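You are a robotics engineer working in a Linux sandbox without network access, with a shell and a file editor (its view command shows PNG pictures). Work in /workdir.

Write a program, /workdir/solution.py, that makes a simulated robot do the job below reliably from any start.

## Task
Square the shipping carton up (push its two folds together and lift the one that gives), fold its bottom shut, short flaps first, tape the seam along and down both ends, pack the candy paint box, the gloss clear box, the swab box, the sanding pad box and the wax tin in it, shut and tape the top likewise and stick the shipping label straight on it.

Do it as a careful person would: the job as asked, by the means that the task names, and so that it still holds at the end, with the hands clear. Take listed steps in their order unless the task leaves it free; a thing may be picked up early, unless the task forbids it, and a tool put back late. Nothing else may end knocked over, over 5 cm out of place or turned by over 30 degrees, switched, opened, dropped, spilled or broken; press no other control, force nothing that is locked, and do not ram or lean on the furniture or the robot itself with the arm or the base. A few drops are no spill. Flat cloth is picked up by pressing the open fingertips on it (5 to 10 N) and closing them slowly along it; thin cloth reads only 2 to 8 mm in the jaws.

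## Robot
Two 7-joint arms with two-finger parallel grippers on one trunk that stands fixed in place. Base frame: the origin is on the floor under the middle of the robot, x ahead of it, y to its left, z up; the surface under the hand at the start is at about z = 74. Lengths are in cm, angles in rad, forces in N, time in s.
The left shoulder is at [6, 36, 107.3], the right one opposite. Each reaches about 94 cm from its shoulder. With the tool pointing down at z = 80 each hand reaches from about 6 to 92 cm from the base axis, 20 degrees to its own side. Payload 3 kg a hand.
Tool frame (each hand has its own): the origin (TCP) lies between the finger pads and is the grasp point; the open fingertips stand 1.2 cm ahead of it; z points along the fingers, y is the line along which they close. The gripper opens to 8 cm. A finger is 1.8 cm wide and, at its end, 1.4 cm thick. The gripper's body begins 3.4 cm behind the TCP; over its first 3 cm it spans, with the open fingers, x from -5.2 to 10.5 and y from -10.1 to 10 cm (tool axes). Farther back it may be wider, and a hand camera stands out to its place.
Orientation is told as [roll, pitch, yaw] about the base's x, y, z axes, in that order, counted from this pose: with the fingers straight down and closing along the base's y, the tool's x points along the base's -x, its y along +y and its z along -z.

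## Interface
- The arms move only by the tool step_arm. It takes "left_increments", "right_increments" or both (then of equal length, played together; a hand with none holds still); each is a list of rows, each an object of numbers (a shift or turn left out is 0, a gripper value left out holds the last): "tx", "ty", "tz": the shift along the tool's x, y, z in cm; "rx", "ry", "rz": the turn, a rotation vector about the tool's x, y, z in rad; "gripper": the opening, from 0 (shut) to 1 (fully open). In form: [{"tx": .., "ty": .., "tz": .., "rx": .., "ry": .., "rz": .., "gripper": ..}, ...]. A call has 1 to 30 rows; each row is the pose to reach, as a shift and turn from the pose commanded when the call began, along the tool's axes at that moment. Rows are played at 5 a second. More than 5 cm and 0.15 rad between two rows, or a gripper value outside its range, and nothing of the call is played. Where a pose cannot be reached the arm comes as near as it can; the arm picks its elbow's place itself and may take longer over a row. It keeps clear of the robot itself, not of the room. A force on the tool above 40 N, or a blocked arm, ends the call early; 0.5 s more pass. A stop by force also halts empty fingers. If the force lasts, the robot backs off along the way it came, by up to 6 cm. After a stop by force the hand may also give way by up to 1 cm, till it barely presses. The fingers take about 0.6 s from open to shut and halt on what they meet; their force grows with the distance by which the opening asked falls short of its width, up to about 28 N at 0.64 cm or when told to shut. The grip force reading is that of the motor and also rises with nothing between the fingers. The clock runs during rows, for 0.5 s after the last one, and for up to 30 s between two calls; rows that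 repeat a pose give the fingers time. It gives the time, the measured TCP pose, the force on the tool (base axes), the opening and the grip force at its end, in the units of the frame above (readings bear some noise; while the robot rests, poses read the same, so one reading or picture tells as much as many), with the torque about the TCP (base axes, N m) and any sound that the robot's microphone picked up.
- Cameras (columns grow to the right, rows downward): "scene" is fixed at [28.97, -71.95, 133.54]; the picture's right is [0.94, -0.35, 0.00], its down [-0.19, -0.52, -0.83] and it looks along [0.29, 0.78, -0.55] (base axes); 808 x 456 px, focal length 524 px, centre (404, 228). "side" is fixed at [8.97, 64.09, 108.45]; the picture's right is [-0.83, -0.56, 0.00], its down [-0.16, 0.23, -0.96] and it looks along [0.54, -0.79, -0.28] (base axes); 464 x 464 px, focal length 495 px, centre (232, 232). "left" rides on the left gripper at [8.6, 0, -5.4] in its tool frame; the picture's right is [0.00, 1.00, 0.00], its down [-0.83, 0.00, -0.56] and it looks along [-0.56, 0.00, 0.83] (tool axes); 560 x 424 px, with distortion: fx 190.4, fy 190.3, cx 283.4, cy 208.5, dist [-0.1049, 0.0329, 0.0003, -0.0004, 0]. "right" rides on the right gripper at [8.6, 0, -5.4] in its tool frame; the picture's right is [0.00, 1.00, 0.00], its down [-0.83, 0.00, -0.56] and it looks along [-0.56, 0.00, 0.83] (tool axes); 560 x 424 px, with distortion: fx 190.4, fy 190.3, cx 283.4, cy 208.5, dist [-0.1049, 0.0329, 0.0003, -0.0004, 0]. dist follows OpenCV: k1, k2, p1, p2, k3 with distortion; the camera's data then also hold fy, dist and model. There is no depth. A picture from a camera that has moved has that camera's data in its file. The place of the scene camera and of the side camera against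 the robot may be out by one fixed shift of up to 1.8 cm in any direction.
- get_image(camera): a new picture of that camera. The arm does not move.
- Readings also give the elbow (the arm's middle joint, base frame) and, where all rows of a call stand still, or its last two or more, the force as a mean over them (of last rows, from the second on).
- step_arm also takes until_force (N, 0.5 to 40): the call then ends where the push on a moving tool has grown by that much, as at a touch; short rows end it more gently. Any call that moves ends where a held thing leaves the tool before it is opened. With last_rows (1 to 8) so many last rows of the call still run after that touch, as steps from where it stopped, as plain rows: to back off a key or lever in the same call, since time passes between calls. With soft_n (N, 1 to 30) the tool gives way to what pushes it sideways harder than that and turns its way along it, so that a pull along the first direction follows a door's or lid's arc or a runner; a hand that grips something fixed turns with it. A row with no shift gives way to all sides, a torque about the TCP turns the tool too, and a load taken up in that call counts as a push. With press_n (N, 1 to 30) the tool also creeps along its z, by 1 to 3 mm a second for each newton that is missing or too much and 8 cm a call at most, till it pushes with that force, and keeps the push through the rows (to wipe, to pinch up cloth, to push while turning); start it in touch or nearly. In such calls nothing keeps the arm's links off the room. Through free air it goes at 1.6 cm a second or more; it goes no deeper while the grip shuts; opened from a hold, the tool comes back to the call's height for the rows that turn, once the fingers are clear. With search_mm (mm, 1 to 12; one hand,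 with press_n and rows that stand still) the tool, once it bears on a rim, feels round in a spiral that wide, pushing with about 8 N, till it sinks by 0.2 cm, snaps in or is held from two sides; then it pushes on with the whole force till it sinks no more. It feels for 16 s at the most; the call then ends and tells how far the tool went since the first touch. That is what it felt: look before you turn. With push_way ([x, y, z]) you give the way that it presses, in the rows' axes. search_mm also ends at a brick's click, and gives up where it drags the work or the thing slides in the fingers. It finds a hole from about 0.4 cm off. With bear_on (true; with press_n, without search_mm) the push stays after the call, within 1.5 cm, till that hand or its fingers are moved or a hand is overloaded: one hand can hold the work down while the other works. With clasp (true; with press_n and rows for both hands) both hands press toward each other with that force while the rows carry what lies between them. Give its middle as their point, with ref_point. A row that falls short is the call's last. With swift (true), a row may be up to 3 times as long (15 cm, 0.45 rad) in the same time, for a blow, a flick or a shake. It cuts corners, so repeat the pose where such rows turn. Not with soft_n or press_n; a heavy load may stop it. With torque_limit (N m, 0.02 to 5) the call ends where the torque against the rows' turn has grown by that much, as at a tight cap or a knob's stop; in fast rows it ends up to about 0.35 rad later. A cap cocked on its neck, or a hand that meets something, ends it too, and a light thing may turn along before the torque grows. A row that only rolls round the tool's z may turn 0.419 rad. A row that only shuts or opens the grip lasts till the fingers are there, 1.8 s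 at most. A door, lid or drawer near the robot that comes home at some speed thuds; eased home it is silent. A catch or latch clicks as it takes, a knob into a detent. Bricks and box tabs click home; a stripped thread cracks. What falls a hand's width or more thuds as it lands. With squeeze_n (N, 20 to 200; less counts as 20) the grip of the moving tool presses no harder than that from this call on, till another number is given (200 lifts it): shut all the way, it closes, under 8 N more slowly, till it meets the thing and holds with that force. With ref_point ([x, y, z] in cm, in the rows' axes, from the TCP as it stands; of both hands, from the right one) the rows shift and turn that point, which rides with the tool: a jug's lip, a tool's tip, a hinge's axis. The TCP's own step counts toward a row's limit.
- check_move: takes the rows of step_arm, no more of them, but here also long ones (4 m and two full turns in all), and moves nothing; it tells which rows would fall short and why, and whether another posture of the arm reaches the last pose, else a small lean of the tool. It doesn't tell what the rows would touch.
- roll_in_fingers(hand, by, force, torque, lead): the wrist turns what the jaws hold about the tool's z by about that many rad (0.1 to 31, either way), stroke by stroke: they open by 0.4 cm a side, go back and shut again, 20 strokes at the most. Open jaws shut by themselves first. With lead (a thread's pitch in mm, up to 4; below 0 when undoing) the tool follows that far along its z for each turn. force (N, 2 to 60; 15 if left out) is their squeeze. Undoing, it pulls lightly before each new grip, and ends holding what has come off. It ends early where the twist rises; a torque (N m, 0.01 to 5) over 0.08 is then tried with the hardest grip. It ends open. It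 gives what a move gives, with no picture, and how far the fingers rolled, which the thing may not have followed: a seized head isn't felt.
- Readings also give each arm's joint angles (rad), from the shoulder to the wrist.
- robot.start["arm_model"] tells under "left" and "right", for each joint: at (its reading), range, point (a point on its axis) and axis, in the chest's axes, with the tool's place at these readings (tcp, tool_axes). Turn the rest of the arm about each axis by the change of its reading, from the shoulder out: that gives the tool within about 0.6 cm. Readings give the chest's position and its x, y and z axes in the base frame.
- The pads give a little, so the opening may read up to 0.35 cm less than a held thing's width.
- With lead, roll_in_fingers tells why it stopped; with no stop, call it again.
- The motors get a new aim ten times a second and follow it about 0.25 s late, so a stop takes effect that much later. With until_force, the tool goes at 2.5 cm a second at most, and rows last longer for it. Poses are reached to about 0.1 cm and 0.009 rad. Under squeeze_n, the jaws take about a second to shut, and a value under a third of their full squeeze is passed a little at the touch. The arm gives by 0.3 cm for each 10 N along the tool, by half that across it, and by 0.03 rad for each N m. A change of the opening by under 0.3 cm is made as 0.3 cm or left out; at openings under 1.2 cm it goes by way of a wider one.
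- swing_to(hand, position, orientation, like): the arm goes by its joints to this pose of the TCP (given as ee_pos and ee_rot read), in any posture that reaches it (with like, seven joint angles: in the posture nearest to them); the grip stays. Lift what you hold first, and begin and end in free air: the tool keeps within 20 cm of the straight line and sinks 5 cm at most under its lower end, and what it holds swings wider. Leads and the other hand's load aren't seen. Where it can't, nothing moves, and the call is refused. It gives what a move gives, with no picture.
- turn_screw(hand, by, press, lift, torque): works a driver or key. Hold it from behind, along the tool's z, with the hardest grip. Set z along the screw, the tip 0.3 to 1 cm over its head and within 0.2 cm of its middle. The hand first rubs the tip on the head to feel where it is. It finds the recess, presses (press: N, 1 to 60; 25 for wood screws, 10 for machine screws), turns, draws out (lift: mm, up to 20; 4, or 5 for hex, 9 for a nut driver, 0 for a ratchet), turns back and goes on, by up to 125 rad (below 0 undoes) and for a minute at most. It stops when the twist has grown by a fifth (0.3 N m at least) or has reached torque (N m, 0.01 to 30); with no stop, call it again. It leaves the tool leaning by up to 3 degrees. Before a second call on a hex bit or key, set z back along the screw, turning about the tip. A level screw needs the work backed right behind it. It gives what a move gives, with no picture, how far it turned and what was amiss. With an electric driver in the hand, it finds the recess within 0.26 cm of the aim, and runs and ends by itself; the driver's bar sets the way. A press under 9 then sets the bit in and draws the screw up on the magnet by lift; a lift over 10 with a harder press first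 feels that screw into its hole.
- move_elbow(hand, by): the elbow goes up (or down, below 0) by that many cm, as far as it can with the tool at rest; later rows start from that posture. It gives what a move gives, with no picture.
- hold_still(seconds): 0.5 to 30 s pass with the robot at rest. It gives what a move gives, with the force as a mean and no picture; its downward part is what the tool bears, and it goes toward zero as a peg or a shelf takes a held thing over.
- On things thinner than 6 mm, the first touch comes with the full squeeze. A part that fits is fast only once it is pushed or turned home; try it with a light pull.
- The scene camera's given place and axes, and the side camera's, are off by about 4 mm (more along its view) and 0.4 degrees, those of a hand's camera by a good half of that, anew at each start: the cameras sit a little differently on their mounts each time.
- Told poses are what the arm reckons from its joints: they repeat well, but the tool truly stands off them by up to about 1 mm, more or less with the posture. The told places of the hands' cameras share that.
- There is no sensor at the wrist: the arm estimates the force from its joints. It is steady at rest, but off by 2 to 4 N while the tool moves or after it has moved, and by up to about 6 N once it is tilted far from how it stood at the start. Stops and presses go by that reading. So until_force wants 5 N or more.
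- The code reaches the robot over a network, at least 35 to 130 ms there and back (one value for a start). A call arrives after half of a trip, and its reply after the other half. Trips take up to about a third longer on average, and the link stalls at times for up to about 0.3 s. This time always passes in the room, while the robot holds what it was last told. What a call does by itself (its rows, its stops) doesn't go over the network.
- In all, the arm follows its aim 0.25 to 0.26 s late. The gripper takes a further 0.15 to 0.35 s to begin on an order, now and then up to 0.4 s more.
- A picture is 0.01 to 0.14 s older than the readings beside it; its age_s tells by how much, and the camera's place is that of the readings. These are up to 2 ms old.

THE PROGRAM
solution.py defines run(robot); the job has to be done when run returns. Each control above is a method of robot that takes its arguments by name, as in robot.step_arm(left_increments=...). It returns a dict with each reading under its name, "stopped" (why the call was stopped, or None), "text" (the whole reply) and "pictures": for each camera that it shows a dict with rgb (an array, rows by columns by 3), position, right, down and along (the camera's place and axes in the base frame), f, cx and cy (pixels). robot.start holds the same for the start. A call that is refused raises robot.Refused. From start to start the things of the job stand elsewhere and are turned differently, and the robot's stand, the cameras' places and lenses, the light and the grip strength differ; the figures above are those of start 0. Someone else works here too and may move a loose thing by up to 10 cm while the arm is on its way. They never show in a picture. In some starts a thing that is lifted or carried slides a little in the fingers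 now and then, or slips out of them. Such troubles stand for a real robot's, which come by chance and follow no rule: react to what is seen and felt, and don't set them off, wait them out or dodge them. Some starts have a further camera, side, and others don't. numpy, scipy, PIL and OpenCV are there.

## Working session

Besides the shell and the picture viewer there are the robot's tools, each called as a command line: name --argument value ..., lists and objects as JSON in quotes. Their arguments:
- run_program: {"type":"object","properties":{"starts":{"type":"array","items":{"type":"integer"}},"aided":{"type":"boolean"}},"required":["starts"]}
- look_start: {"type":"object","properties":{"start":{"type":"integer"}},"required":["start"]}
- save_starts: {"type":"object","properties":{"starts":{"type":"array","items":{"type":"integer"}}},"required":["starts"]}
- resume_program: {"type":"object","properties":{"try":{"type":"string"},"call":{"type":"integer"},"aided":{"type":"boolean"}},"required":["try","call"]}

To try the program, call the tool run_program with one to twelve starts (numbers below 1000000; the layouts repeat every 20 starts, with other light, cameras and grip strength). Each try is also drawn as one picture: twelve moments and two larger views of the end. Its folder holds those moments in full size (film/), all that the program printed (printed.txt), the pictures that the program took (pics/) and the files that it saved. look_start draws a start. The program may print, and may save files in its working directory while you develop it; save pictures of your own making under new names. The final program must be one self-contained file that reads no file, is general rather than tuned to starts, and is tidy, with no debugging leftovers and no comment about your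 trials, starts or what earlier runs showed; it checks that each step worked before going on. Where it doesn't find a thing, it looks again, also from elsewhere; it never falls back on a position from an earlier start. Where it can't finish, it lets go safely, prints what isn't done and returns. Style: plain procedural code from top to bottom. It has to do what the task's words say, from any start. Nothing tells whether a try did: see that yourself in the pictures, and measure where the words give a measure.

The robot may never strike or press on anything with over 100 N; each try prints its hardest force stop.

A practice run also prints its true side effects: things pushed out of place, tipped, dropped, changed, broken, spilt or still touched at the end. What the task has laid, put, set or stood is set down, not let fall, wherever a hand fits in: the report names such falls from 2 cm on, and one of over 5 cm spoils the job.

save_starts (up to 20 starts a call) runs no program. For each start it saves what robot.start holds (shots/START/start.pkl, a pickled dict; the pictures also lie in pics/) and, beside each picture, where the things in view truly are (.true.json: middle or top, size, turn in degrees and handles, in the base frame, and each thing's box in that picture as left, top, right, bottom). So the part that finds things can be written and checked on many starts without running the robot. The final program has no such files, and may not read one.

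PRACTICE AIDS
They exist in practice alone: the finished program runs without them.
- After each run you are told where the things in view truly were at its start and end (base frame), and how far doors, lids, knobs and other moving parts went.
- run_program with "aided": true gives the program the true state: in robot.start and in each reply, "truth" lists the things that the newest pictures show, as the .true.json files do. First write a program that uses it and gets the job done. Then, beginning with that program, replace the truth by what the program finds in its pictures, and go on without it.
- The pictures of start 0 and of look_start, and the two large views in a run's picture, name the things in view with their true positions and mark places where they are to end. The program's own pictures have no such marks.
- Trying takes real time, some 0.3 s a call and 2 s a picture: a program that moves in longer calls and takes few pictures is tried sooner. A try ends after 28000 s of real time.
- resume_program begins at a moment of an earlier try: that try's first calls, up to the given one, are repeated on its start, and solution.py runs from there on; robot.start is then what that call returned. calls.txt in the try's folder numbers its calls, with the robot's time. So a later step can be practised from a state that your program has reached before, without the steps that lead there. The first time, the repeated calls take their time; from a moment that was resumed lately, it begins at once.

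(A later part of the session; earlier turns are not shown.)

```bash
cd /workdir && cat fin/a_head.py fin/c_look.py fin/c_seek.py
```

```text
"""Set up a shipping carton, pack it, tape it shut and label it, with two arms.

Lengths are in cm and angles in degrees. A pose is (position, axes), the axes being the columns of a matrix.
A place is (x, y, yaw). On the carton, across is away from the robot and along follows the seam to the left.
"""
from types import SimpleNamespace

import cv2
import numpy as np
from scipy.spatial.transform import Rotation

X, Y, Z = np.eye(3)
HANDS = ('left', 'right')
TABLE = 74.0
TIP = 1.2                    # fingertips ahead of the TCP
FINGER = 0.9                 # half the width of a finger
CAMERA = 8.6                 # the hand camera's place along the tool's x

LONG, SHORT, WALL, FLAP, CARD = 24.0, 17.0, 10.1, 8.6, 0.35
HINGE_LONG, HINGE_SHORT = 12.15, 8.65    # from the carton's middle to the middle planes of its walls
HALF_SHUT = 50                           # the angle to which folded long flaps spring back
TOP_INVERTED, TOP_UPRIGHT = 92.9, 84.5   # the shut flaps, with the carton on its open flaps and on its bottom

# The tape gun, from the middle of its handle: forward, towards the roll, and along the roll's axis.
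GUN_GRIP, GUN_ROLLER = np.array([5.0, 0.0, 0.8]), np.array([23.4, -3.45, 0.0])
GUN_HEIGHT, GUN_WIDTH = 76.9, 2.2        # the lying gun's handle
TAPE_SHOWS = 0.08                        # the least contrast of tape on card
LABEL, LABEL_HEIGHT = 11.4, 81.5         # the label's length, and its height on the feeder
LABEL_END = 3.3, -4.1                    # where its free end goes, along and across the carton

# The goods in the order of packing. They form a narrow stack that the short flaps can swing past.
# stowed: along, across and height above the carton's floor, the hand's place across, its lean along and its pitch across.
BOARD, FLOOR = 74.8, 74.7
GOODS = [SimpleNamespace(name=name, colour=colour, size=size, stowed=stowed) for name, colour, size, stowed in (
    ('candy paint box', 'red', (10.4, 4.0, 3.8), (2.7, 2.9, -0.25, 2.9, 7, 0)),
    ('gloss clear box', 'blue', (10.4, 4.0, 3.8), (-2.2, -2.4, -0.25, -3.9, -2, 8)),
    ('swab box', 'green', (8.0, 4.5, 2.2), (0.4, 4.2, 3.7, 3.0, 0, 0)),
    ('sanding pad box', 'yellow', (7.4, 5.2, 3.0), (-0.2, -4.45, 3.7, -3.0, 0, 0)),
    ('wax tin', 'grey', (5.2, 5.2, 2.6), (0.4, 3.0, 5.95, 3.0, 0, 0)))]

# Where there is room for both hands: for the flat carton, for folding, packing and taping, and for labelling.
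FLAT_SPOT, STATION, LABEL_SPOT = np.array([[44.5, -15.0, 0.0], [51.0, -10.0, 10.0], [50.0, -5.5, 0.0]])

# A free lane in which the tape gun can be tipped over after it has slipped.
GUN_LANE = np.array([49.0, -57.0, 45.0])

# The parts of the bench that are searched for the goods, the tape gun and the label.
GOODS_AREA, GUN_AREA, LABEL_AREA = np.array([[50.0, 19.5, 0.0], [41.0, -48.0, 0.0], [69.0, -28.5, 0.0]])

# Arm postures (joint angles) from which the moves that follow stay within the joints' ranges.
POSTURES = {
    'left down': [0.09, 0.06, 0.03, 2.21, 0.0, 0.87, 0.12],
    'right down': [0.2, -0.02, 0.13, 2.07, 0.0, 1.1, 0.32],
    'left clasp': [0.49, 0.2, 0.08, 2.32, 1.76, 0.88, 0.68],
    'right clasp': [0.03, 0.06, -0.39, 2.44, 1.05, 1.45, 0.59],
    'left at front flap': [0.38, -0.5, 0.6, 2.7, -0.1, 0.7, -0.35],
    'right at back flap': [-0.3, 0.74, 0.75, 1.2, -0.4, 1.72, -1.35],
    'left on flaps': [0.47, -0.03, 0.2, 2.18, 0.38, 0.7, -0.89],
    'left over gun': [0.06, 0.61, 0.59, 1.63, 0.0, 1.32, -2.35],
    'right elbow out': [-2.03, -0.14, 1.86, 2.5, 0.15, -0.21, -1.15],
    'right at gun': [-2.2, 0.75, 1.55, 2.72, -1.6, 0.3, -2.5],
    'right taping high': [-1.89, 1.2, 1.35, 2.5, -1.95, 0.0, 1.25],
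    'right taping low': [-1.74, 1.31, 1.18, 2.37, -2.36, -0.05, 1.56],
    'right gun hanging': [-2.4, 1.5, 1.84, 2.6, -0.8, 1.0, -0.76],
    'right at label': [-0.56, 0.08, 0.71, 2.51, -2.75, 0.4, 1.25],
    'right labelling': [-1.37, 1.3, 1.51, 2.53, -0.7, 0.7, -2.64],
}

state = SimpleNamespace()


class Trouble(Exception):
    """A step that did not work."""


# ---------------------------------------------------------------- matching outlines in the hand cameras' pictures

def ramp(values, low, high):
    return np.clip((values - low) / (high - low), 0, 1)


# How much a pixel is of a colour, from the logarithms of red / green, blue / green and its brightness.
COLOURS = {
    'card': lambda r, b, light: ramp(r - b, 0.17, 0.33) * ramp(r, 0.0, 0.08),
    'red': lambda r, b, light: ramp(r + b, 0.12, 0.4) * ramp(r, 0.1, 0.25),
    'blue': lambda r, b, light: ramp(b - r, 0.15, 0.45) * ramp(b, 0.0, 0.1),
    'green': lambda r, b, light: ramp(-r, 0.0, 0.38) * ramp(-b, -0.05, 0.05),
    'yellow': lambda r, b, light: ramp(-b - 1.5 * np.abs(r - 0.08), 0.25, 0.5),
    'grey': lambda r, b, light: ramp(np.hypot(r, b), 0.2, 0.1),
    'white': lambda r, b, light: ramp(np.hypot(r, b), 0.25, 0.15) * ramp(np.percentile(light, 99.5) - light, 0.48, 0.17),
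}


def log_colours(picture):
    return np.log(cv2.GaussianBlur(picture['rgb'].astype(np.float32), (0, 0), 0.7) + 4)


def grey_of(picture):
    """The colour that a camera gives the grey body of its own hand."""
    return np.median(log_colours(picture)[380:420, 100:460], axis=(0, 1))


def view_from(picture, grey, width):
    """A picture's true colours, the part that the hand (open by width) leaves free, and the camera's pose."""
    red, green, blue = np.moveaxis(log_colours(picture) - grey, 2, 0)
    rows, columns = np.indices(red.shape)
    free = (rows > 3) & (rows < np.where(np.abs(columns - picture['cx']) < 9 * width - 6, 352, 256))
    return SimpleNamespace(lens=picture, colours=(red - green, blue - green, (red + green + blue) / 3),
                           free=free.astype(np.float32), position=np.array(picture['position']),
                           frame=np.column_stack([picture['right'], picture['down'], picture['along']]))


def look(hand, width=None):
    picture = state.robot.get_image(camera=hand)['pictures'][hand]
    KEEP(hand, picture)
    return view_from(picture, state.grey[hand], width or opening(hand))


def seen_from(view, origin, frame):
    """The same view, with its camera's pose told in another frame."""
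    return SimpleNamespace(**vars(view) | {'position': (view.position - origin) @ frame, 'frame': frame.T @ view.frame})


def on_screen(view, points):
    """Where points fall on the plane one unit in front of the camera."""
    local = (points - view.position) @ view.frame
    return local[..., :2] / np.maximum(local[..., 2:], 0.5)


def sample(view, image, points):
    """An image's values where the camera sees these points (an array of n x m x 3), 0 outside it."""
    lens, flat = view.lens, on_screen(view, points)
    squared = (flat ** 2).sum(axis=-1, keepdims=True)
    bent = flat * (1 + lens['dist'][0] * squared + lens['dist'][1] * squared ** 2)
    pixels = np.clip(bent * [lens['f'], lens['fy']] + [lens['cx'], lens['cy']], -9, 9999)
    return cv2.remap(image, pixels.astype(np.float32), None, cv2.INTER_LINEAR)


def prism(outline, low, high):
    """The faces of an upright prism."""
    bottom, top = (np.array([[*corner, z] for corner in outline]) for z in (low, high))
    return [bottom, top] + [np.array([bottom[k - 1], bottom[k], top[k], top[k - 1]]) for k in range(len(outline))]


def block(half_x, half_y, low, high, x=0.0, y=0.0):
    return prism([(x + u * half_x, y + v * half_y) for u, v in ((-1, -1), (1, -1), (1, 1), (-1, 1))], low, high)


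def drum(radius, low, high, x=0.0, y=0.0):
    return prism([(x + radius * cos(angle), y + radius * sin(angle)) for angle in range(0, 360, 15)], low, high)


def placed(points, places):
    """Points (n x 3) turned and shifted to each of the places (x, y, yaw)."""
    x, y, yaw = np.atleast_2d(places).T[..., None]
    u, v, w = points.T
    return np.stack([x + u * cos(yaw) - v * sin(yaw), y + u * sin(yaw) + v * cos(yaw), w + 0 * x], axis=-1)


def outline(view, faces, place, spacing):
    """Points on the outline of the faces as the camera sees them at a place, and the way outward from each."""
    eye = rot(Z, -place[2]) @ (view.position - [place[0], place[1], 0])
    edges = {tuple(sorted((tuple(face[k - 1]), tuple(face[k])))) for face in faces for k in range(len(face))}
    points, normals = [], []
    for start, end in np.array(sorted(edges)):
        count = int(np.ceil(np.linalg.norm(end - start) / spacing))
        points += [start + (end - start) * (k + 0.5) / count for k in range(count)] * 2
        normal = unit(np.cross(end - start, start - eye))
        normals += [normal] * count + [-normal] * count
    points, normals = np.array(points), np.array(normals)
    probes = on_screen(view, placed(points + normals * 0.01, place)[0])
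    covered = np.zeros(len(points), bool)
    for face in faces:
        corners = on_screen(view, placed(face, place)[0])
        sides, spokes = np.roll(corners, -1, axis=0) - corners, probes[:, None] - corners
        turns = sides[:, 0] * spokes[..., 1] - sides[:, 1] * spokes[..., 0]
        covered |= (turns > 0).all(axis=1) | (turns < 0).all(axis=1)
    return points[~covered], normals[~covered]


def contrast(view, image, points, normals, places, depth):
    """For each place, how many of the outline's points have the colour inside them and not outside."""
    total = []
    for some in np.array_split(places, 1 + len(places) // 2000):
        step = sum(sample(view, image, placed(points - normals * gap, some))
                   - sample(view, image, placed(points + normals * gap, some)) for gap in (depth / 2.5, depth)) / 2
        total.append((step * sample(view, view.free, placed(points, some))).sum(axis=1))
    return np.concatenate(total)


def match(views, colour, faces, guess, reach, turn, step=1.0):
    """The place (x, y, yaw), within reach and turn of a guess, where the faces' outline fits a colour's edges best,
    and the share of that outline which shows there."""
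    images = [cv2.GaussianBlur(COLOURS[colour](*view.colours).astype(np.float32), (0, 0), 1.2) for view in views]
    radius = max(np.hypot(face[:, 0], face[:, 1]).max() for face in faces)
    place, shifts, turns = np.array(guess, float), int(reach / step), int(np.radians(turn) * radius / step)
    while step > 0.03:
        grid = np.mgrid[-shifts:shifts + 1, -shifts:shifts + 1, -turns:turns + 1].reshape(3, -1).T
        places = place + grid * [step, step, np.degrees(step / radius)]
        outlines = [outline(view, faces, place, radius / 12) for view in views]
        score = sum(contrast(view, image, *edge, places, max(1.5 * step, 0.4))
                    for view, image, edge in zip(views, images, outlines))
        place, step, shifts, turns = places[score.argmax()], step / 2, 2, 2 if turn else 0
    count = sum(len(points) for points, _ in outlines)
    shown = sum(sample(view, view.free, placed(points, place)).sum() for view, (points, _) in zip(views, outlines))
    LOG_MATCH(colour, place - guess, score.max() / max(shown, 0.7 * count))
    return place, score.max() / max(shown, 0.7 * count)


def match_loosely(views, colour, faces, guess, reach, turn, step):
    """Match in the views of both cameras together and then in each alone, as the two never quite agree."""
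    place = match(views, colour, faces, guess, reach, turn, step)[0]
    places, qualities = zip(*(match([view], colour, faces, place, 1, 3, 0.5) for view in views))
    return np.mean(places, axis=0), np.mean(qualities)


# ---------------------------------------------------------------- the shapes of things

FLAT_SHAPE = block(13.75, 20.3, TABLE, TABLE + 0.7, y=-0.3)
GUN_HUB = drum(3.6, 2.4, 2.5, x=12.6, y=2.56)


def gun_looks(attitude, yaw=0):
    """The colour and shape by which the tape gun is known on the bench: handle and hub, side plate, or handle and roll."""
    handle = block(6.5, GUN_WIDTH / 2, -1.5, 1.5, x=0.6)
    if attitude == 'hub up':
        colour, faces = 'red', handle + GUN_HUB
    elif attitude == 'hub down':
        colour, faces = 'grey', prism([(5.3, 1.4), (5.3, -4.2), (16, -4.2), (23.9, 2.9), (23.3, 3.7)], 2.7, 2.9)
    else:
        standing = rot(Y, -21) @ rot(X, -90)
        colour, faces = 'card', [face @ standing.T for face in handle + drum(5.3, -2.5, 2.5, x=12.6, y=2.56)]
    return colour, [face @ rot(Z, yaw).T + Z * GUN_HEIGHT for face in faces]


def handle_shape(height, pitch):
    return [face @ rot(Y, pitch).T + Z * height for face in block(6.5, GUN_WIDTH / 2, -1.5, 1.5)]


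def lying_shape(angle, near=WALL / 2 + FLAP):
    """The carton on one long wall, its short walls raised by angle, reaching near towards the robot."""
    lean = np.array([-cos(angle), sin(angle)]) * HINGE_SHORT
    middle = np.array([0, TABLE + CARD / 2 + lean[1]])
    corners = [middle + [side * (HINGE_LONG + CARD / 2), level * CARD / 2] + level * lean
               for side, level in ((-1, -1), (1, -1), (1, 1), (-1, 1))]
    return [face[:, [2, 0, 1]] for face in prism(corners, -near, WALL / 2 + FLAP)]


def standing_shape(top, short, long):
    """The standing carton with its upper short and long flaps folded inward by these angles."""
    faces = block(HINGE_SHORT + 0.15, HINGE_LONG + 0.15, TABLE, top - 0.2)
    for out, half, hinge, drop, angle in ((X, 11.9, HINGE_SHORT, 0.25, long), (Y, 8.2, HINGE_LONG, 0.55, short)):
        for side in (out, -out):
            root, wide = side * (hinge + 0.1) + Z * (top - drop), np.cross(Z, side) * half
            end = root + FLAP * (Z * cos(angle) - side * sin(angle))
            faces.append(np.array([root - wide, root + wide, end + wide, end - wide]))
    return faces


def standing_shapes(top):
    return {flaps: standing_shape(top, *flaps) for flaps in ((0, 0), (90, 0), (90, 15), (90, HALF_SHUT), (90, 90))}


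def good_shape(good, base):
    length, width, height = good.size
    if length == width:
        return drum(width / 2, base + height - 0.3, base + height)
    return block(length / 2, width / 2, base, base + height)


def fallen_shapes(good):
    """The shapes that one of the goods may have after a fall, by their heights. Its thin side is along y if not up."""
    length, width, height = good.size
    shapes = {height: good_shape(good, BOARD)}
    if length == width:
        band = [face @ rot(X, 90) for face in drum(width / 2, -height / 2, height / 2)]    # only its top looks grey
        return shapes | {width: [face + Z * (BOARD + width / 2) for face in band if face[:, 2].min() > 0.3]}
    return shapes | {tall: block(wide / 2, height / 2, BOARD, BOARD + tall)
                     for wide, tall in ((length, width), (width, length)) if tall > height + 0.5}


def label_shape(height):
    return block(LABEL / 2, 3.8, height, height)[:1]


# ---------------------------------------------------------------- finding things

def half_turns(degrees):
    """The same angle between -180 and 180."""
    return (degrees + 180) % 360 - 180


def near(place, other, distance, turn):
    return np.hypot(*(place - other)[:2]) < distance and abs(half_turns(place[2] - other[2])) < turn


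def view_pose(target, side, back, height):
    """Fingers down, with the camera back from the target towards side."""
    return at_height(at_height(target, 0) + side * (back - CAMERA), height), axes(-Z, side)


def look_from(hand, pose, posture='down', rise=3.0, roll=0.0):
    if np.greater(apart(state.aim[hand], pose), (0.5, 0.05)).any():
        travel(hand, pose, posture, rise, roll)
    if opening(hand) < 4:
        set_grip(hand, 6)
    return look(hand)


def find(name, views_of, looks, area, reach, turn, clear, step=1.0, fit=match):
    """Search an area for a thing, if need be again from higher up and from either side.
    Gives its place, the key of the looks (colour and shape) that fit it best, and the views."""
    for aside, higher in (0, 0), (0, 5), (7, 5), (-7, 5):
        views = views_of(area + Y * aside, higher)
        fits = {key: fit(views, colour, faces, area, reach, turn, step) for key, (colour, faces) in looks.items()}
        best = max(fits, key=lambda key: fits[key][1])
        LOG_FIT(name, best, fits)
        if fits[best][1] > clear:
            return fits[best][0], best, views
    raise Trouble(name + ' was not found')


def close_in(name, hand, hover, colour, faces, place, turn, grip):
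    """Hover over a thing and look again, until it lies right where the hand is aimed."""
    for _ in range(4):
        move(hand, hover(place), grip=grip)
        aimed, (place, quality) = place, match([look(hand)], colour, faces, place, 12, turn)
        LOG_FIT(name, 'near', {'near': (place, quality)})
        if quality < 0.4:
            break
        if near(place, aimed, 1.5, 5):
            return place
    raise Trouble(name + ' was lost from sight')


def find_carton(shapes, area):
    """Look at the carton with both hands, from the left and from the right."""
    def views_of(target, higher):
        return [look_from(hand, view_pose(target, rot(Z, area[2]) @ unit([-0.6, side, 0]), 22, 113 + higher), roll=-50)
                for hand, side in zip(HANDS, (1, -1))]

    looks = {key: ('card', faces) for key, faces in shapes.items()}
    place, shape, views = find('the carton', views_of, looks, area, 14, 40, 0.28, fit=match_loosely)
    return place + state.bias, shape, views


def check_carton(hands, faces, place):
    """Look from where the hands hover whether the carton is still at its place."""
    seen, quality = match([look(hand) for hand in hands], 'card', faces, place, 12, 20)
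    LOG(' hover', seen - place, quality)
    if quality > 0.3 and not near(seen, place, 1.5, 4):
        raise Trouble('the carton has been moved')


def tape_along(views, place, top):
    """How much more amber than the card beside it the carton is along its seam and on both end walls."""
    middle, (across, along, _) = at_height(place, top), rot(Z, place[2]).T
    spots = [middle + along * way for way in np.linspace(-10, 10, 7)]
    spots += [middle + along * side * (HINGE_LONG + CARD / 2) - Z * 2.5 for side in (1, -1)]
    points = np.array(spots)[:, None] + across * np.array([-4.6, -4, 4, 4.6, -1, -0.4, 0.4, 1])[:, None]
    left, right = (sample(view, view.colours[0] - view.colours[1], points) for view in views)
    left, right = (amber[:, 4:].mean(axis=1) - amber[:, :4].mean(axis=1) for amber in (left, right))
    LOG('tape shows', left, right)
    return [*np.maximum(left, right)[:-2], left[-2], right[-1]]
```

```bash
cd /workdir && cat fin/b_move.py fin/e_flaps.py fin/i_run.py fin/dev.py
```

```text
# ---------------------------------------------------------------- geometry

def sin(degrees):
    return np.sin(np.radians(degrees))


def cos(degrees):
    return np.cos(np.radians(degrees))


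def unit(vector):
    return np.asarray(vector, float) / np.linalg.norm(vector)


def rot(axis, degrees):
    return Rotation.from_rotvec(unit(axis) * np.radians(degrees)).as_matrix()


def axes(z, x):
    """Tool axes with the fingers along z and the camera towards x."""
    z = unit(z)
    x = unit(x - z * (x @ z))
    return np.column_stack([x, np.cross(z, x), z])


DOWN = axes(-Z, -X)


def at_height(point, z):
    return np.array([point[0], point[1], z])


def shifted(pose, by):
    return pose[0] + by, pose[1]


def raised(poses, by):
    return {hand: shifted(pose, Z * by) for hand, pose in poses.items()}


def tip_at(point, turn, edge=0):
    """The pose that puts the fingertips (edge: -1 or 1 for their edges along the tool's x) at a point."""
    return point - turn @ [edge * FINGER, 0, TIP], turn


def between(start, end, share):
    twist = Rotation.from_matrix(start[1].T @ end[1]).as_rotvec()
    return start[0] + (end[0] - start[0]) * share, start[1] @ Rotation.from_rotvec(twist * share).as_matrix()


def apart(one, other):
    """The distance (cm) and the turn (rad) between two poses."""
    return np.linalg.norm(other[0] - one[0]), Rotation.from_matrix(one[1].T @ other[1]).magnitude()


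# ---------------------------------------------------------------- moving the arms

def measured(hand):
    turn = Rotation.from_euler('xyz', state.last[hand + '_ee_rot']).as_matrix()
    return np.array(state.last[hand + '_ee_pos']), turn @ DOWN


def force(hand):
    return np.array(state.last[hand + '_wrist_force'])


def opening(hand):
    return state.last[hand + '_gripper_width']


def take_reply(reply):
    state.last = reply
    LOG_HEARD(reply)


def rows_through(waypoints, step, turn):
    """Fill a list of {hand: pose} with poses in between, so that no row is longer than step and turn."""
    rows, now = [], dict(state.aim)
    for goal in waypoints:
        gaps = [apart(now[hand], pose) for hand, pose in goal.items()]
        count = max(1, int(np.ceil(max(max(far / step, twist / turn) for far, twist in gaps) - 1e-6)))
        rows += [{hand: between(now[hand], pose, k / count) for hand, pose in goal.items()}
                 for k in range(1, count + 1)]
        now.update(goal)
    return rows


def follow(waypoints, grip=None, step=4.0, turn=0.14, may_stop=False, **options):
    """Move one hand or both through waypoints, with the fingers opened to grip (cm). True if they got there."""
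    rows = rows_through(waypoints, step, turn)
    for first in range(0, len(rows), 30):
        part, increments = rows[first:first + 30], {}
        for hand in part[0]:
            origin, frame = state.aim[hand]
            increments[hand + '_increments'] = []
            for row in part:
                values = [*frame.T @ (row[hand][0] - origin), *Rotation.from_matrix(frame.T @ row[hand][1]).as_rotvec()]
                increment = dict(zip(('tx', 'ty', 'tz', 'rx', 'ry', 'rz'), map(float, values)))
                if grip is not None:
                    increment['gripper'] = float(min(1.0, grip / 8))
                increments[hand + '_increments'].append(increment)
        take_reply(state.robot.step_arm(**increments, **options))
        state.aim.update(part[-1])
        stop = state.last['stopped']
        if stop or 'out of reach' in state.last['text']:
            LOG('!!', stop, [line[:230] for line in state.last['text'].split('\n') if 'out of reach' in line])
            state.aim.update({hand: measured(hand) for hand in part[0]})
            if not stop and all(np.less(apart(state.aim[hand], pose), (1.5, 0.1)).all() for hand, pose in part[-1].items()):
                continue
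            if may_stop:
                return False
            raise Trouble('a move ended early: ' + (stop or 'out of reach'))
    return True


def move(hand, pose, **options):
    return follow([{hand: pose}], **options)


def shift(hand, by, **options):
    return move(hand, shifted(state.aim[hand], by), **options)


def shift_both(left, right, **options):
    return follow([{'left': shifted(state.aim['left'], left), 'right': shifted(state.aim['right'], right)}], **options)


def move_exactly(hand, pose, **options):
    """Move through free air, then take out what earlier touches have left between aim and pose."""
    move(hand, pose, **options)
    state.aim[hand] = measured(hand)
    move(hand, pose)


def set_grip(hand, width):
    follow([{hand: state.aim[hand]}] * 7, grip=width, may_stop=True)


def wait(seconds):
    take_reply(state.robot.hold_still(seconds=seconds))


def arm_pose(hand, joints):
    """The tool's pose at these joint angles, and its Jacobian (shifts in units of 30 cm)."""
    model = state.arms[hand]
    turn, offset, points, hinges = np.eye(3), np.zeros(3), [], []
    for point, axis, angle in zip(np.array(model['point']), np.array(model['axis']), joints - model['at']):
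        points.append(turn @ point + offset)
        hinges.append(turn @ axis)
        joint = rot(axis, np.degrees(angle))
        offset, turn = offset + turn @ (point - joint @ point), turn @ joint
    tcp = turn @ model['tcp'] + offset
    jacobian = np.vstack([np.cross(hinges, tcp - np.array(points)).T / 30, np.transpose(hinges)])
    tool = Rotation.from_matrix(turn @ np.transpose(model['tool_axes'])).as_matrix()
    return (tcp + state.last['chest position'], tool), jacobian


def joints_for(hand, joints, position, turn=None):
    """Joint angles near the given ones that bring the tool to a position and, if given, to these axes."""
    low, high = np.transpose(state.arms[hand]['range'])
    joints, margin = np.array(joints, float), 0.25 if turn is None else 0.08
    for _ in range(40):
        (tcp, tool), jacobian = arm_pose(hand, joints)
        error = (position - tcp) / 30
        if turn is not None:
            error = np.r_[error, Rotation.from_matrix(turn @ tool.T).as_rotvec()]
        jacobian = jacobian[:len(error)]
        change = jacobian.T @ np.linalg.solve(jacobian @ jacobian.T + 2e-3 * np.eye(len(error)), error)
        largest = np.abs(change).max()
        joints = np.clip(joints + change * min(1, 0.3 / (largest + 1e-9)), low + margin, high - margin)
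        if largest < 1e-3:
            break
    return joints


def swing(hand, pose, joints):
    """Go by the joints to a pose. Where the arm finds no way, go a part of the way so and the rest in a line."""
    now = np.array(state.last[hand + '_joint angles'])
    for share in 1, 0.9, 0.8, 0.65, 0.5, 0.3:
        like = now + (joints - now) * share
        position, turn = pose if share == 1 else arm_pose(hand, like)[0]
        orientation = Rotation.from_matrix(turn @ DOWN.T).as_euler('xyz')
        try:
            take_reply(state.robot.swing_to(hand=hand, position=position.tolist(), orientation=orientation.tolist(),
                                            like=like.tolist()))
        except state.robot.Refused:
            LOG('!! refused', hand, share, like)
            continue
        state.aim[hand] = measured(hand)
        if state.last['stopped']:
            raise Trouble('a swing ended early: ' + state.last['stopped'])
        if share == 1:
            return
        break
    move(hand, pose)


def straying(hand, start, end):
    """How far the TCP leaves the straight line when the joints go from start to end."""
    one, midway, other = (arm_pose(hand, joints)[0][0] for joints in (start, (start + end) / 2, end))
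    return np.linalg.norm(midway - (one + other) / 2)


def travel(hand, pose, posture, rise=0.0, roll=0.0):
    """Go by the joints to a pose in a named posture (its last joint turned on by roll), on an arc rise high."""
    start, origin = np.array(state.last[hand + '_joint angles']), measured(hand)[0]
    end = joints_for(hand, np.array(POSTURES[f'{hand} {posture}']) + np.radians(roll) * np.eye(7)[6], *pose)
    for hops in range(1 + int(np.abs(end - start).max() / 0.8), 12):
        stops = [joints_for(hand, start + (end - start) * share,
                            origin + (pose[0] - origin) * share + Z * rise * sin(180 * share))
                 for share in np.arange(1, hops) / hops]
        if max(straying(hand, *pair) for pair in zip([start] + stops, stops + [end])) < 3:
            break
    for joints in stops:
        swing(hand, arm_pose(hand, joints)[0], joints)
    swing(hand, pose, end)


def swing_elbow():
    """Bring the right arm into the posture between those with its elbow up and those with it out to the side."""
    travel('right', arm_pose('right', np.array(POSTURES['right elbow out']))[0], 'elbow out')


def park(hand, rise=4.0):
    """Bring a hand to its own side, fingers down, clear of the work."""
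    if hand == 'right' and state.last['right_joint angles'][0] < -1.6:
        swing_elbow()
    travel(hand, (np.array([48.0, 36.0 if hand == 'left' else -44.0, 106.0]), DOWN), 'down', rise)


def back_off(hand):
    """Draw a hand back from whatever it touches, and raise it."""
    state.aim[hand] = measured(hand)
    shift(hand, -state.aim[hand][1][:, 2] * 2, step=1, may_stop=True)
    shift(hand, Z * max(2.0, 104 - state.aim[hand][0][2]), step=2, may_stop=True)


def let_go(hand):
    """Set down on the bench whatever a parked hand still holds."""
    if opening(hand) > 1 and state.last[hand + '_gripper_force'] > 8:
        shift(hand, -Z * 30, step=1, until_force=6, may_stop=True)
        set_grip(hand, 8)
        back_off(hand)


# ---------------------------------------------------------------- folding the flaps

def folding(hinge, inward, camera, angle, clear=0.0):
    """The pose of a wide open hand whose one finger pushes a flap, folded inward by angle."""
    along, back = inward * sin(angle) + Z * cos(angle), Z * sin(angle) - inward * cos(angle)
    fingers, sideways = inward * sin(20) - Z * cos(20), inward * cos(20) + Z * sin(20)
    tip = hinge + along * 4.2 + back * (CARD / 2 + 0.7 * abs(sideways @ back) + clear)
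    return tip - sideways * 4.7 - fingers * TIP, axes(fingers, camera)


def fold_short_flaps(place, top, flaps):
    """Fold both short flaps far into the carton and hold them there, so that they stay level."""
    across, along, _ = rot(Z, place[2]).T

    def hands(angle, clear=0.0):
        return {hand: folding(at_height(place, top - 0.55) + along * side * HINGE_LONG, -along * side, -across, angle, clear)
                for hand, side in zip(HANDS, (1, -1))}

    follow([raised(hands(0, 2), 12)], grip=8)
    check_carton(HANDS, standing_shape(top, *flaps), place)
    follow([hands(0, 2)], step=2, until_force=10)
    follow([hands(angle) for angle in np.linspace(0, 150, 26)])
    LOG('short', FF())
    wait(8)
    follow([hands(angle) for angle in np.linspace(150, 55, 10)[1:]])
    follow([raised(hands(55), 14)])


def fold_long_flaps(place, top):
    """Fold both long flaps down and hold them there, so that they stay half shut."""
    across, along, _ = rot(Z, place[2]).T

    def hands(angle, clear=0.0, aside=0.0):
        return {hand: folding(at_height(place, top - 0.2) - across * side * HINGE_SHORT + along * side * aside,
                              across * side, along * side, angle, clear) for hand, side in zip(HANDS, (1, -1))}

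    for hand, posture in zip(HANDS, ('at front flap', 'at back flap')):
        travel(hand, raised(hands(0, 2, 20), 12)[hand], posture)
    follow([raised(hands(0, 2, 18), 2)], grip=8)
    follow([hands(0, 2)], step=2.5)
    shut = follow([hands(angle) for angle in np.linspace(0, 90, 19)], until_force=22, may_stop=True)
    LOG('long', FF())
    if shut:
        wait(8)
    last = (25, 0) if shut else (0, 2)
    follow([hands(angle, last[1]) for angle in np.linspace(90 if shut else 30, last[0], 8)[1:]])
    follow([raised(hands(*last, 18), 2), raised(hands(*last, 22), 12)])
    if not shut:
        raise Trouble('the long flaps are blocked')


def fold_flaps(top):
    """The short flaps are folded twice, as the carton may slide the first time and leave one of them too high."""
    place, flaps, _ = find_standing(top)
    if flaps[1] < HALF_SHUT:
        for _ in range(2):
            fold_short_flaps(place, top, flaps)
            place, flaps, _ = find_standing(top)
        if flaps[0] == 90:
            fold_long_flaps(place, top)
            flaps = find_standing(top)[1]
    if flaps[1] < HALF_SHUT:
        raise Trouble('the flaps did not stay folded')


# ---------------------------------------------------------------- the job

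STEPS = [('square the carton up', square_up),
         ('stand it on its top flaps', stand_up),
         ('fold the bottom shut', fold_flaps, TOP_INVERTED),
         ('tape the bottom', tape_seam, TOP_INVERTED),
         ('turn the carton over', turn_over),
         *[('pack the ' + good.name, pack, good) for good in GOODS],
         ('fold the top shut', fold_flaps, TOP_UPRIGHT),
         ('tape the top', tape_seam, TOP_UPRIGHT),
         ('stick the label on', stick_label)]


def attempt(name, step, *arguments):
    """Run a step, and after trouble clear the hands and run it again. True if it worked."""
    for _ in range(8):
        try:
            LOG_STEP(name)
            step(*arguments)
            return True
        except (Trouble, state.robot.Refused) as trouble:
            print(f'Trouble while trying to {name}: {trouble}')
            LOG_TROUBLE(trouble)
        try:
            for hand in HANDS:
                back_off(hand)
            for hand in HANDS:
                park(hand)
                let_go(hand)
        except Trouble as trouble:
            print(f'Trouble while clearing the hands: {trouble}')
    return False


def run(robot):
    state.robot, state.last, state.arms = robot, robot.start, robot.start['arm_model']
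    state.aim = {hand: measured(hand) for hand in HANDS}
    state.grey = {hand: grey_of(robot.start['pictures'][hand]) for hand in HANDS}
    state.bias = np.zeros(3)
    for done, step in enumerate(STEPS):
        if not attempt(*step):
            print('Not done: ' + '; '.join(name for name, *_ in STEPS[done:]) + '.')
            return
    print('The carton is packed, taped and labelled.')

import builtins, pickle, traceback
def LOG(*a):
    with open('log.txt','a') as f: builtins.print(*[np.round(np.array(x,float),2).tolist() if isinstance(x,(np.ndarray,float,np.floating)) else x for x in a],file=f)
state.truth,state.heard,state.count,state.known,state.tag=[], '', 0, {}, ''
def NOTE(truth):
    if truth is None: return
    state.truth=truth
def TR(): return {t['name']:t for t in state.truth}
def LOG_HEARD(reply):
    NOTE(reply.get('truth'))
    if 'snap' in reply['text'] and 'tape' in state.tag: LOG('SNAP',[l for l in reply['text'].split('\n') if 'snap' in l][0][:100],[f.line[:60] for f in traceback.extract_stack() if f.name=='run_tape'],np.round(WHERE(np.array([51,-10,TOP_UPRIGHT if 'top' in state.tag else TOP_INVERTED]),10),1),FF())
    state.heard += ' '.join(line[7:] for line in reply['text'].split('\n') if line.startswith('heard'))
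def look(hand, width=None):
    r=state.robot.get_image(camera=hand); NOTE(r.get('truth')); picture=r['pictures'][hand]; state.count+=1
    pickle.dump(dict(pic=picture,truth=r.get('truth'),tool=measured(hand),hand=hand,grey=state.grey[hand],width=width or opening(hand)),open(f'v{state.count:03d}_{state.tag}_{hand}.pkl','wb'))
    return view_from(picture, state.grey[hand], width or opening(hand))
def SHOT(cam='scene'):
    r=state.robot.get_image(camera=cam); NOTE(r.get('truth')); return r['pictures'][cam]
def QQ(h): return np.round(state.last[h+'_joint angles'],2).tolist()
def FF(): return f"L{state.last['left_wrist_force']} R{state.last['right_wrist_force']}".replace(' ','').replace('R',' R')
def THETA(): return [t['now'] if 'back' not in n else round(180-t['now'],1) for n,t in TR().items() if n.endswith('wall')][:1]
def FLAPS():
    return ' '.join(f"{n[16:].replace(' flap','').replace('bottom','B').replace('top','T').replace('front','f').replace('back','b').replace('left','l').replace('right','r').replace(' ','')}={t['now']:.0f}" for n,t in sorted(TR().items()) if 'flap' in n)
def TRUE_PLACE(name):
    T=TR()
    if 'carton' in name:
        W={n.split()[2]:np.array(t['centre']) for n,t in T.items() if n.endswith('wall')}; c=T.get('shipping carton')
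        if 'left' in W and 'right' in W and THETA()[0]>80:
            d=W['left']-W['right']; d*=np.sign(d[1]); return np.r_[((W['left']+W['right'])/2)[:2],np.degrees(np.arctan2(-d[0],d[1]))]
        if c and c['foot_top_z'][1]<75: return np.r_[(np.array(c['centre'])+rot(Z,c['yaw'])@X*8.5)[:2],c['yaw']+90]
        if c and 'back' in W: return np.r_[((W['back']+c['centre'])/2)[:2],(c['yaw']+180)%180-90]
        return None
    for n,t in T.items():
        if n.endswith(name.replace('the ','')):
            return np.r_[(t['handles'][0] if 'gun' in n else t['centre'])[:2],t['yaw']+(90 if 'label' in n else 0)]
def ERR(name,place):
    t=TRUE_PLACE(name)
    if t is None: return ''
    e=place-t; e[2]=0 if 'tin' in name else (e[2]+90)%180-90
    return f'err {np.round(e,1).tolist()}'.replace(', ',',')
def LOG_FIT(name,best,fits):
    LOG(f' v{state.count}',name[-12:],best,str(np.round(fits[best][0],1).tolist()).replace(' ',''),'q',' '.join(f'{q:.2f}'[1:] for _,q in fits.values()),ERR(name,fits[best][0]),*([THETA(),FLAPS()] if 'carton' in name and state.truth else []))
def LOG_HOVER(tag,hands,faces,place,colour='card'):
    V=[look(h) for h in hands]; a,qa=match(V,colour,faces,place,1,2); b,qb=match(V,colour,faces,place,12,20)
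    LOG(f' v{state.count} hover',tag,np.round(a-place,1),round(float(qa),2),np.round(b-place,1),round(float(qb),2))
def LOG_AT(good,shape,place,turns):
    a,qa=match([look('left')],good.colour,shape,place,3,20*turns,.5); LOG(f' v{state.count} at',np.round(a-place,1),round(float(qa),2),ERR(good.name,place))
def LOG_STEP(name):
    state.tag=name.replace('the ','').replace(' ','')[:9]; LOG('##',name,state.last['time_s'],'call',getattr(state,'calls',''),state.heard); state.heard=''
def LOG_TROUBLE(e):
    LOG('EXC',' < '.join(f'{f.name}:{f.line[:50]}' for f in traceback.extract_tb(e.__traceback__)[::-1][:4]),repr(e))
    LOG('   ',state.last['time_s'],*[f"{h} {state.last[h+'_ee_pos']} {QQ(h)} w{opening(h)}" for h in HANDS],FF(),state.heard)
def WHERE(middle,yaw):
    p,R=measured('right'); return rot(Z,yaw).T@(p+R@GUN_HOLD.T@(GUN_ROLLER-GUN_GRIP)-middle)
def SLIP():
    g=TR().get('red tape gun')
    if not g: return ''
    p,R=measured('right'); return np.round(GUN_HOLD@R.T@(np.array(g['centre'])-p)+GUN_GRIP-[9.38,1.69,0],1)
def LOG_ROLL(end,middle,yaw,press):
    LOG(' roll',np.round(WHERE(middle,yaw),1),round(press,1),np.round(rot(Z,yaw).T@force('right'),0),state.heard.replace('rip, ','').replace('rip',''),SLIP(),MARGIN('right')); state.heard=''
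def MARGIN(h):
    lo,hi=np.transpose(state.arms[h]['range']); q=np.array(state.last[h+'_joint angles']); m=np.minimum(q-lo,hi-q); return f'q{m.argmin()+1}:{m.min():.2f}'
def LOG_LABEL(tag,place,*a):
    SHOT(); t=TR().get('shipping label')
    LOG(' label',tag,t and f"{np.round(rot(Z,place[2]).T@(np.array(t['centre'])-at_height(place,TOP_UPRIGHT)),1).tolist()} yaw {t['yaw']-place[2]:.1f} tilt {t['tilt']} z {t['foot_top_z']}",FF())
def INIT(robot):
    state.robot,state.last=robot,robot.start
    state.arms=robot.start.get('arm_model',ARM0); state.aim={h:measured(h) for h in HANDS}
    state.bias=np.zeros(3)
    state.grey={h:grey_of(robot.get_image(camera=h)['pictures'][h]) for h in HANDS}
def STEPS_FROM(robot,first,last=99):
    INIT(robot)
    for step in STEPS[first:last]:
        if not attempt(*step): break
main=JOB=run
def run(robot):
    try: main(robot)
    except Exception as e: LOG_TROUBLE(e); LOG(traceback.format_exc()[-600:])
    LOG('## end',state.last['time_s'])
def LOG_MATCH(colour,d,q):
    import sys
    if sys._getframe(2).f_code.co_name in ('pack','take_label'): LOG(' match',colour,np.round(d,1),round(float(q),2))
```

```bash
cd /workdir && cat fin/f_tape.py
```

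```text
# ---------------------------------------------------------------- the tape gun

GUN_HOLD = axes([sin(31), 0, -cos(31)], X)    # the right hand's axes in the gun's frame


def holding_gun(origin, frame):
    """The right hand's pose that puts the gun at this pose."""
    return origin + frame @ GUN_GRIP, frame @ GUN_HOLD


def at_gun(place, above=0.0):
    return holding_gun(at_height(place, GUN_HEIGHT + above), rot(Z, place[2]))


def rolling(point, along, lean):
    """The right hand's pose with the gun's roller at a point and its handle trailing by lean."""
    forward, to_roll = along * sin(lean) - Z * cos(lean), -along * cos(lean) - Z * sin(lean)
    frame = np.column_stack([forward, to_roll, np.cross(forward, to_roll)])
    return holding_gun(point - frame @ GUN_ROLLER, frame)


def holds_gun():
    return abs(opening('right') - GUN_WIDTH) < 1


def hub_in_fingers():
    """How far the hub of the held gun is seen from where it belongs, along the tool's z and x."""
    (tcp, tool), pads = measured('right'), np.column_stack([Z, X, Y])
    view = seen_from(look('right', 8), tcp, tool @ pads)
    seen, quality = match([view], 'red', [(face - GUN_GRIP) @ GUN_HOLD @ pads for face in GUN_HUB], (0, 0, 0), 4, 0, 0.5)
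    LOG('hub', seen[:2], quality, opening('right'), SLIP())
    return seen if quality > 0.4 else np.full(3, np.inf)


def gun_sits_well():
    return holds_gun() and near(hub_in_fingers(), state.hub, 0.7, 1)


def find_gun():
    """Search the right half of the bench for the gun. Gives its place and its attitude."""
    looks = {(attitude, yaw): gun_looks(attitude, yaw)
             for attitude in ('hub up', 'hub down', 'on edge') for yaw in (-120, 0, 120)}
    place, (attitude, yaw), views = find(
        'the tape gun', lambda target, higher: [look_from('right', view_pose(target, -X, 6, 106 + higher))],
        looks, GUN_AREA + [9, -4, 0], 29, 60, 0.33, step=1.5)
    if attitude == 'hub up' and match(views, *looks[attitude, yaw], place, 0, 0)[1] < 0.45:
        raise Trouble('the tape gun was not seen clearly')
    return place + Z * yaw, attitude


def over_gun(place, way, above, camera):
    """Fingers down on the gun's handle, way in front of its middle, the camera to the gun's front (1) or rear (-1)."""
    forward = rot(Z, place[2]) @ X
    return at_height(place, GUN_HEIGHT + 0.5 + above) + forward * way, axes(-Z, camera * forward)


def grip_gun_from_above(place, attitude, way, camera):
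    """Gives the place where the gun was gripped."""
    def hover(place):
        return over_gun(place, 5 - 2.6 * camera, 14, camera)

    travel('right', hover(place), 'down', roll=-half_turns(place[2] + 90 * (camera + 1)))
    place = close_in('the tape gun', 'right', hover, *gun_looks(attitude), place, 20, 4.4)
    move('right', over_gun(place, way, 6, camera))
    move('right', over_gun(place, way, -0.7 * (way < 0), camera), step=1.5, until_force=10)
    set_grip('right', 0)
    if not holds_gun():
        raise Trouble('the tape gun is not in the fingers')
    return place


def carry_gun(place, attitude, goal):
    """Carry the lying gun low over the bench to a goal, turning it about its middle as far as the wrist allows."""
    turn = np.clip(half_turns(goal[2] - place[2]), -100, 100)
    camera, way = -1 if abs(half_turns(place[2] + turn / 2)) < 90 else 1, 5.5 if attitude == 'hub up' else 3.9
    place = grip_gun_from_above(place, attitude, way, camera)
    middle = at_height(goal, 0) + rot(Z, goal[2]) @ X * 9
    stops = [place] + [middle - rot(Z, yaw) @ X * 9 + Z * yaw for yaw in (place[2], place[2] + turn)]
    if follow([{'right': over_gun(stop, way, 10, camera)} for stop in stops], step=2, turn=0.1, may_stop=True):
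        move('right', over_gun(stops[-1], way, -0.2, camera), step=0.8, until_force=12, may_stop=True)
    release_gun()


def ease_gun_over(place):
    """Push the gun that stands on the edge of its roll over on to its side plate."""
    yaw = np.clip(half_turns(place[2]), -165, 135)
    poses = [(at_height(place, TABLE + z) + rot(Z, place[2]) @ [10, aside, 0], rot(Z, yaw) @ DOWN)
             for aside, z in ((6, 24), (6, 7.7), (4.2, 7.7), (0.5, 10.6), (-3, 11), (-3, 24))]
    travel('right', poses[0], 'down', roll=-yaw)
    set_grip('right', 0)
    follow([{'right': pose} for pose in poses[1:-1]], step=1, until_force=10, may_stop=True)
    move('right', poses[-1], grip=4.4)


def release_gun():
    set_grip('right', 4.4)
    shift('right', Z * 12, step=2, squeeze_n=200)


def over_lane(way, tilt):
    """The pose from which the gun hangs over the lane, with the fingers tilted along it."""
    lane = rot(Z, GUN_LANE[2])
    return at_height(GUN_LANE, GUN_HEIGHT + 30) + lane @ X * way, lane @ rot(Y, -tilt) @ DOWN


def tip_gun_over(direction, turning):
    """Stand the hanging gun on its roller and lay it down. The hand goes up (1) or down (-1) the lane on an arc,
    and turns its fingers down between two angles of it."""
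    shift('right', -Z * 16, step=0.5, until_force=6, may_stop=True)
    start, towards = measured('right'), rot(Z, GUN_LANE[2]) @ X * direction
    radius = start[0][2] - GUN_HEIGHT - 0.5
    LOG('touch', start[0], FF())
    follow([{'right': (start[0] + (towards * sin(angle) + Z * (cos(angle) - 1)) * radius,
                       between(start, over_lane(0, 0), np.interp(angle, turning, (0, 1)))[1])}
            for angle in np.linspace(0, 90, 31)[1:]], until_force=22, may_stop=True)
    LOG('laid', measured('right')[0], FF(), opening('right'))
    release_gun()


def flip_gun(place):
    """Lift the gun that lies hub down by the end of its handle, so that it hangs, and lay it down the other way."""
    grip_gun_from_above(place, 'hub down', -3.6, 1)
    for pose in over_lane(2, -20), over_lane(10, 55):
        move('right', pose, step=1.5, turn=0.06, squeeze_n=20)
        LOG('flip', SLIP(), TR().get('red tape gun', {}).get('tilt'), opening('right'))
    tip_gun_over(-1, (40, 80))


def fit_handle(views, place, height, pitch, scales):
    """Narrow down the place, height and pitch of the gun's handle, by ever smaller steps."""
    for scale in scales:
        slants = [(height + 4.5 * scale * up, pitch + 30 * scale * tip) for up in (-1, 0, 1) for tip in (-1, 0, 1)]
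        fits = {slant: match(views, 'red', handle_shape(*slant), place, 26 * scale ** 2, 90 * scale, 1.6 * scale)
                for slant in slants}
        (height, pitch), (place, quality) = max(fits.items(), key=lambda fit: fit[1][1])
    LOG('handle', place, height, pitch, quality, [TR().get('red tape gun', {}).get(k) for k in ('handles', 'yaw', 'tilt')])
    if quality < 0.3:
        raise Trouble('the tape gun was not found')
    return place, height, pitch


def free_gun():
    """Take the gun by the middle of its handle off whatever it leans on, and lay it on the bench."""
    def on_handle(place, height, pitch, above=0.0):
        frame = rot(Z, place[2]) @ rot(Y, pitch)
        return at_height(place, height) + frame @ Z * above, frame @ DOWN

    area, free = GUN_AREA + [17, 4, 0], GUN_AREA + [9, -2, 0]
    views = [look_from('right', view_pose(area + Y * aside, -X, back, 112)) for aside, back in ((-10, 12), (10, 12), (0, -8))]
    handle = fit_handle(views, area, 82.5, 0, (1, 0.6, 0.3))
    travel('right', on_handle(*handle, 14), 'down', roll=-handle[0][2])
    handle = fit_handle(views + [look('right')], *handle, (0.4, 0.2))
    move('right', on_handle(*handle, 5), grip=5.6)
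    move('right', on_handle(*handle), step=1, until_force=10, may_stop=True)
    set_grip('right', 0)
    stops = [handle[0], at_height(free, handle[0][2]), free]
    if follow([{'right': on_handle(stop, 97, 0)} for stop in stops], step=1.5, turn=0.08, may_stop=True):
        move('right', on_handle(free, GUN_HEIGHT + 0.3, 0), step=0.8, until_force=12, may_stop=True)
    release_gun()


def tidy_gun(rest, distance, turn):
    """See that the gun lies hub up near a place. Gives its place."""
    flipping = GUN_LANE + rot(Z, GUN_LANE[2]) @ X * 9 + Z * 180
    for _ in range(10):
        try:
            place, attitude = find_gun()
            if attitude == 'on edge':
                ease_gun_over(place)
            elif attitude == 'hub down' and near(place, flipping, 3, 15):
                flip_gun(place)
            elif attitude == 'hub down':
                carry_gun(place, attitude, flipping)
            elif near(place, rest, distance, turn):
                return place
            else:
                carry_gun(place, attitude, rest)
        except Trouble as trouble:
            print(f'The tape gun does not lie flat: {trouble}')
            release_gun()
            free_gun()
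    raise Trouble('the tape gun could not be put back')


def lay_gun(place):
    """Set the gun down at a place, if it is still in the fingers, and take the hand off it."""
    if holds_gun():
        move('right', at_gun(place, -0.3), step=0.8, until_force=12, may_stop=True)
    release_gun()


def reach_for_gun():
    """Hover over the gun, with the elbow out to the side. Gives the gun's place."""
    place = tidy_gun(GUN_AREA, 15, 35)
    swing_elbow()
    travel('right', at_gun(place, 14), 'at gun')
    return close_in('the tape gun', 'right', lambda place: at_gun(place, 8), *gun_looks('hub up'), place, 30, 4.4)


def lift_gun(place):
    """Pick the gun up by the front of its handle. True if it sits well in the fingers."""
    if not move('right', at_gun(place), step=1.5, until_force=10, may_stop=True):
        return False
    set_grip('right', 0)
    state.hub = hub_in_fingers()
    return near(state.hub, np.zeros(3), 1.5, 1) and shift('right', Z * 12, step=1.5, may_stop=True) and gun_sits_well()


def take_gun():
    """Gives the place where the gun lay."""
    rest = place = reach_for_gun()
    for _ in range(4):
        if lift_gun(place):
            return rest
        lay_gun(place)
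        park('right')
        place = reach_for_gun()
    raise Trouble('the tape gun could not be held')


def put_gun_back(rest):
    """Bring the gun back from the taping. If it has slid to the end of its handle, it is laid down from there."""
    try:
        if holds_gun() and near(hub_in_fingers(), state.hub, 2.5, 1):
            travel('right', at_gun(rest, 14), 'at gun', rise=8)
            lay_gun(rest)
        elif holds_gun():
            travel('right', over_lane(-10, 45), 'gun hanging', rise=6)
            tip_gun_over(1, (0, 45))
    except Trouble as trouble:
        if holds_gun():
            raise
        print(f'The tape gun slipped out of the fingers: {trouble}')
    park('right')
    tidy_gun(rest, 3, 15)


# ---------------------------------------------------------------- taping

def hold_flaps(place, top):
    """Hold both long flaps shut at their left end."""
    along = rot(Z, place[2]) @ Y
    spot, holding = at_height(place, top) + along * 9.5, axes(-Z * cos(23) - along * sin(23), along)
    travel('left', tip_at(spot + Z * 14, holding), 'on flaps')
    check_carton(['left'], standing_shape(top, 90, HALF_SHUT), place)
    move('left', tip_at(spot + Z * 7, holding), grip=5.6)
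    move('left', tip_at(spot + Z * 0.8, holding), step=1)
    move('left', tip_at(spot - Z * 0.4, holding), step=0.2)
    LOG('held', FF())


def run_tape(place, top):
    """Run the tape up the right wall, along the seam and down the left wall."""
    middle, (across, along, _) = at_height(place, top), rot(Z, place[2]).T
    posture = 'taping high' if top == TOP_INVERTED else 'taping low'

    def gun(way, height, lean):
        return rolling(middle + along * way + Z * height, along, lean)

    def hop(*spots):
        for spot in spots:
            move_exactly('right', gun(*spot), step=1, turn=0.1)

    def pressing(towards, newtons):
        """What press_n has to ask for, the gun being clear, so that the roller presses with so many newtons."""
        return towards, max(1.0, newtons - force('right') @ towards)

    def roll_on(start, end, towards, press, settle=0):
        state.aim['right'] = gun(*start)
        count = int(max(np.hypot(*np.subtract(end, start)[:2]) / 0.7, abs(end[2] - start[2]) / 3.5)) + 1
        spots = [start] * settle + list(np.linspace(start, end, count + 1)[1:])
        follow([{'right': gun(*spot)} for spot in spots], press_n=float(press),
               push_way=(gun(*np.mean([start, end], axis=0))[1].T @ towards).tolist())
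        LOG_ROLL(end, middle, place[2], press)

    travel('right', gun(-18, TOP_INVERTED - top - 3, 42), posture, rise=7)
    if not gun_sits_well():
        raise Trouble('the tape gun slid in the fingers')
    move('right', gun(-15.5, -3.6, 45))
    hop((-14.3, -3.6, 45))
    roll_on((-14.3, -3.6, 45), (-14.3, -0.5, 45), *pressing(along, 10), settle=12)
    hop((-14.6, 0, 45), (-13.4, 1.8, 30), (-11.4, 1.9, 17))
    down, press = pressing(-Z, 14)
    roll_on((-11.4, 1.9, 17), (-3, 1.9, 8), down, press, settle=8)
    shift('left', Z * 1.5, step=0.5)
    shift('left', along * 3 + Z * 8)
    move('left', (np.array([62.0, 42.0, 112.0]), state.aim['left'][1]))
    spots = np.linspace((-3, 1.9, 8), (11.5, 1.9, -45), 5)
    for start, end, more in zip(spots, spots[1:], (-1, 2, 6, 6)):    # harder as the handle leans forward
        roll_on(start, end, down, press + more)
    hop((11.7, 2.6, -45), (14.1, 1.6, -60), (14.4, -0.6, -72))

    holding, corner = axes(-Z - across / 2, across), middle + along * 9 + across * 6
    travel('left', tip_at(corner + across * 10 + along * 6 + Z * 8, holding), 'over gun')
    move('left', tip_at(corner + Z * 2, holding), grip=0)
    move('left', tip_at(corner - Z * 0.5, holding), step=0.5)
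    roll_on((14.4, -0.6, -72), (14.4, -4.6, -72), *pressing(-along, 10), settle=10)
    hop((14.8, -4.6, -72), (14.6, -4.6, -36))
    roll_on((14.6, -4.6, -36), (14.6, -4.65, -36), *pressing(-along, 9), settle=10)    # the blade cuts the tape
    hop((15.2, -4.6, -40))
    shift('left', Z * 3)
    shift('left', across * 10 + along * 6 + Z * 6)
    park('left')
    follow([{'right': gun(*spot)} for spot in np.linspace((16, 6, -40), (-19, 6, 0), 6)], step=3)


def tape_seam(top):
    place = find_standing(top)[0]
    park('right')
    hold_flaps(place, top)
    rest = take_gun()
    try:
        run_tape(place, top)
    except Trouble:
        back_off('left')
        park('left')
        shift('right', Z * 12, step=1, may_stop=True)
        raise
    finally:
        put_gun_back(rest)
    place, _, views = find_standing(top)
    if min(tape_along(views, place, top)) < TAPE_SHOWS:
        raise Trouble('the tape does not cover the seam and both ends')
```

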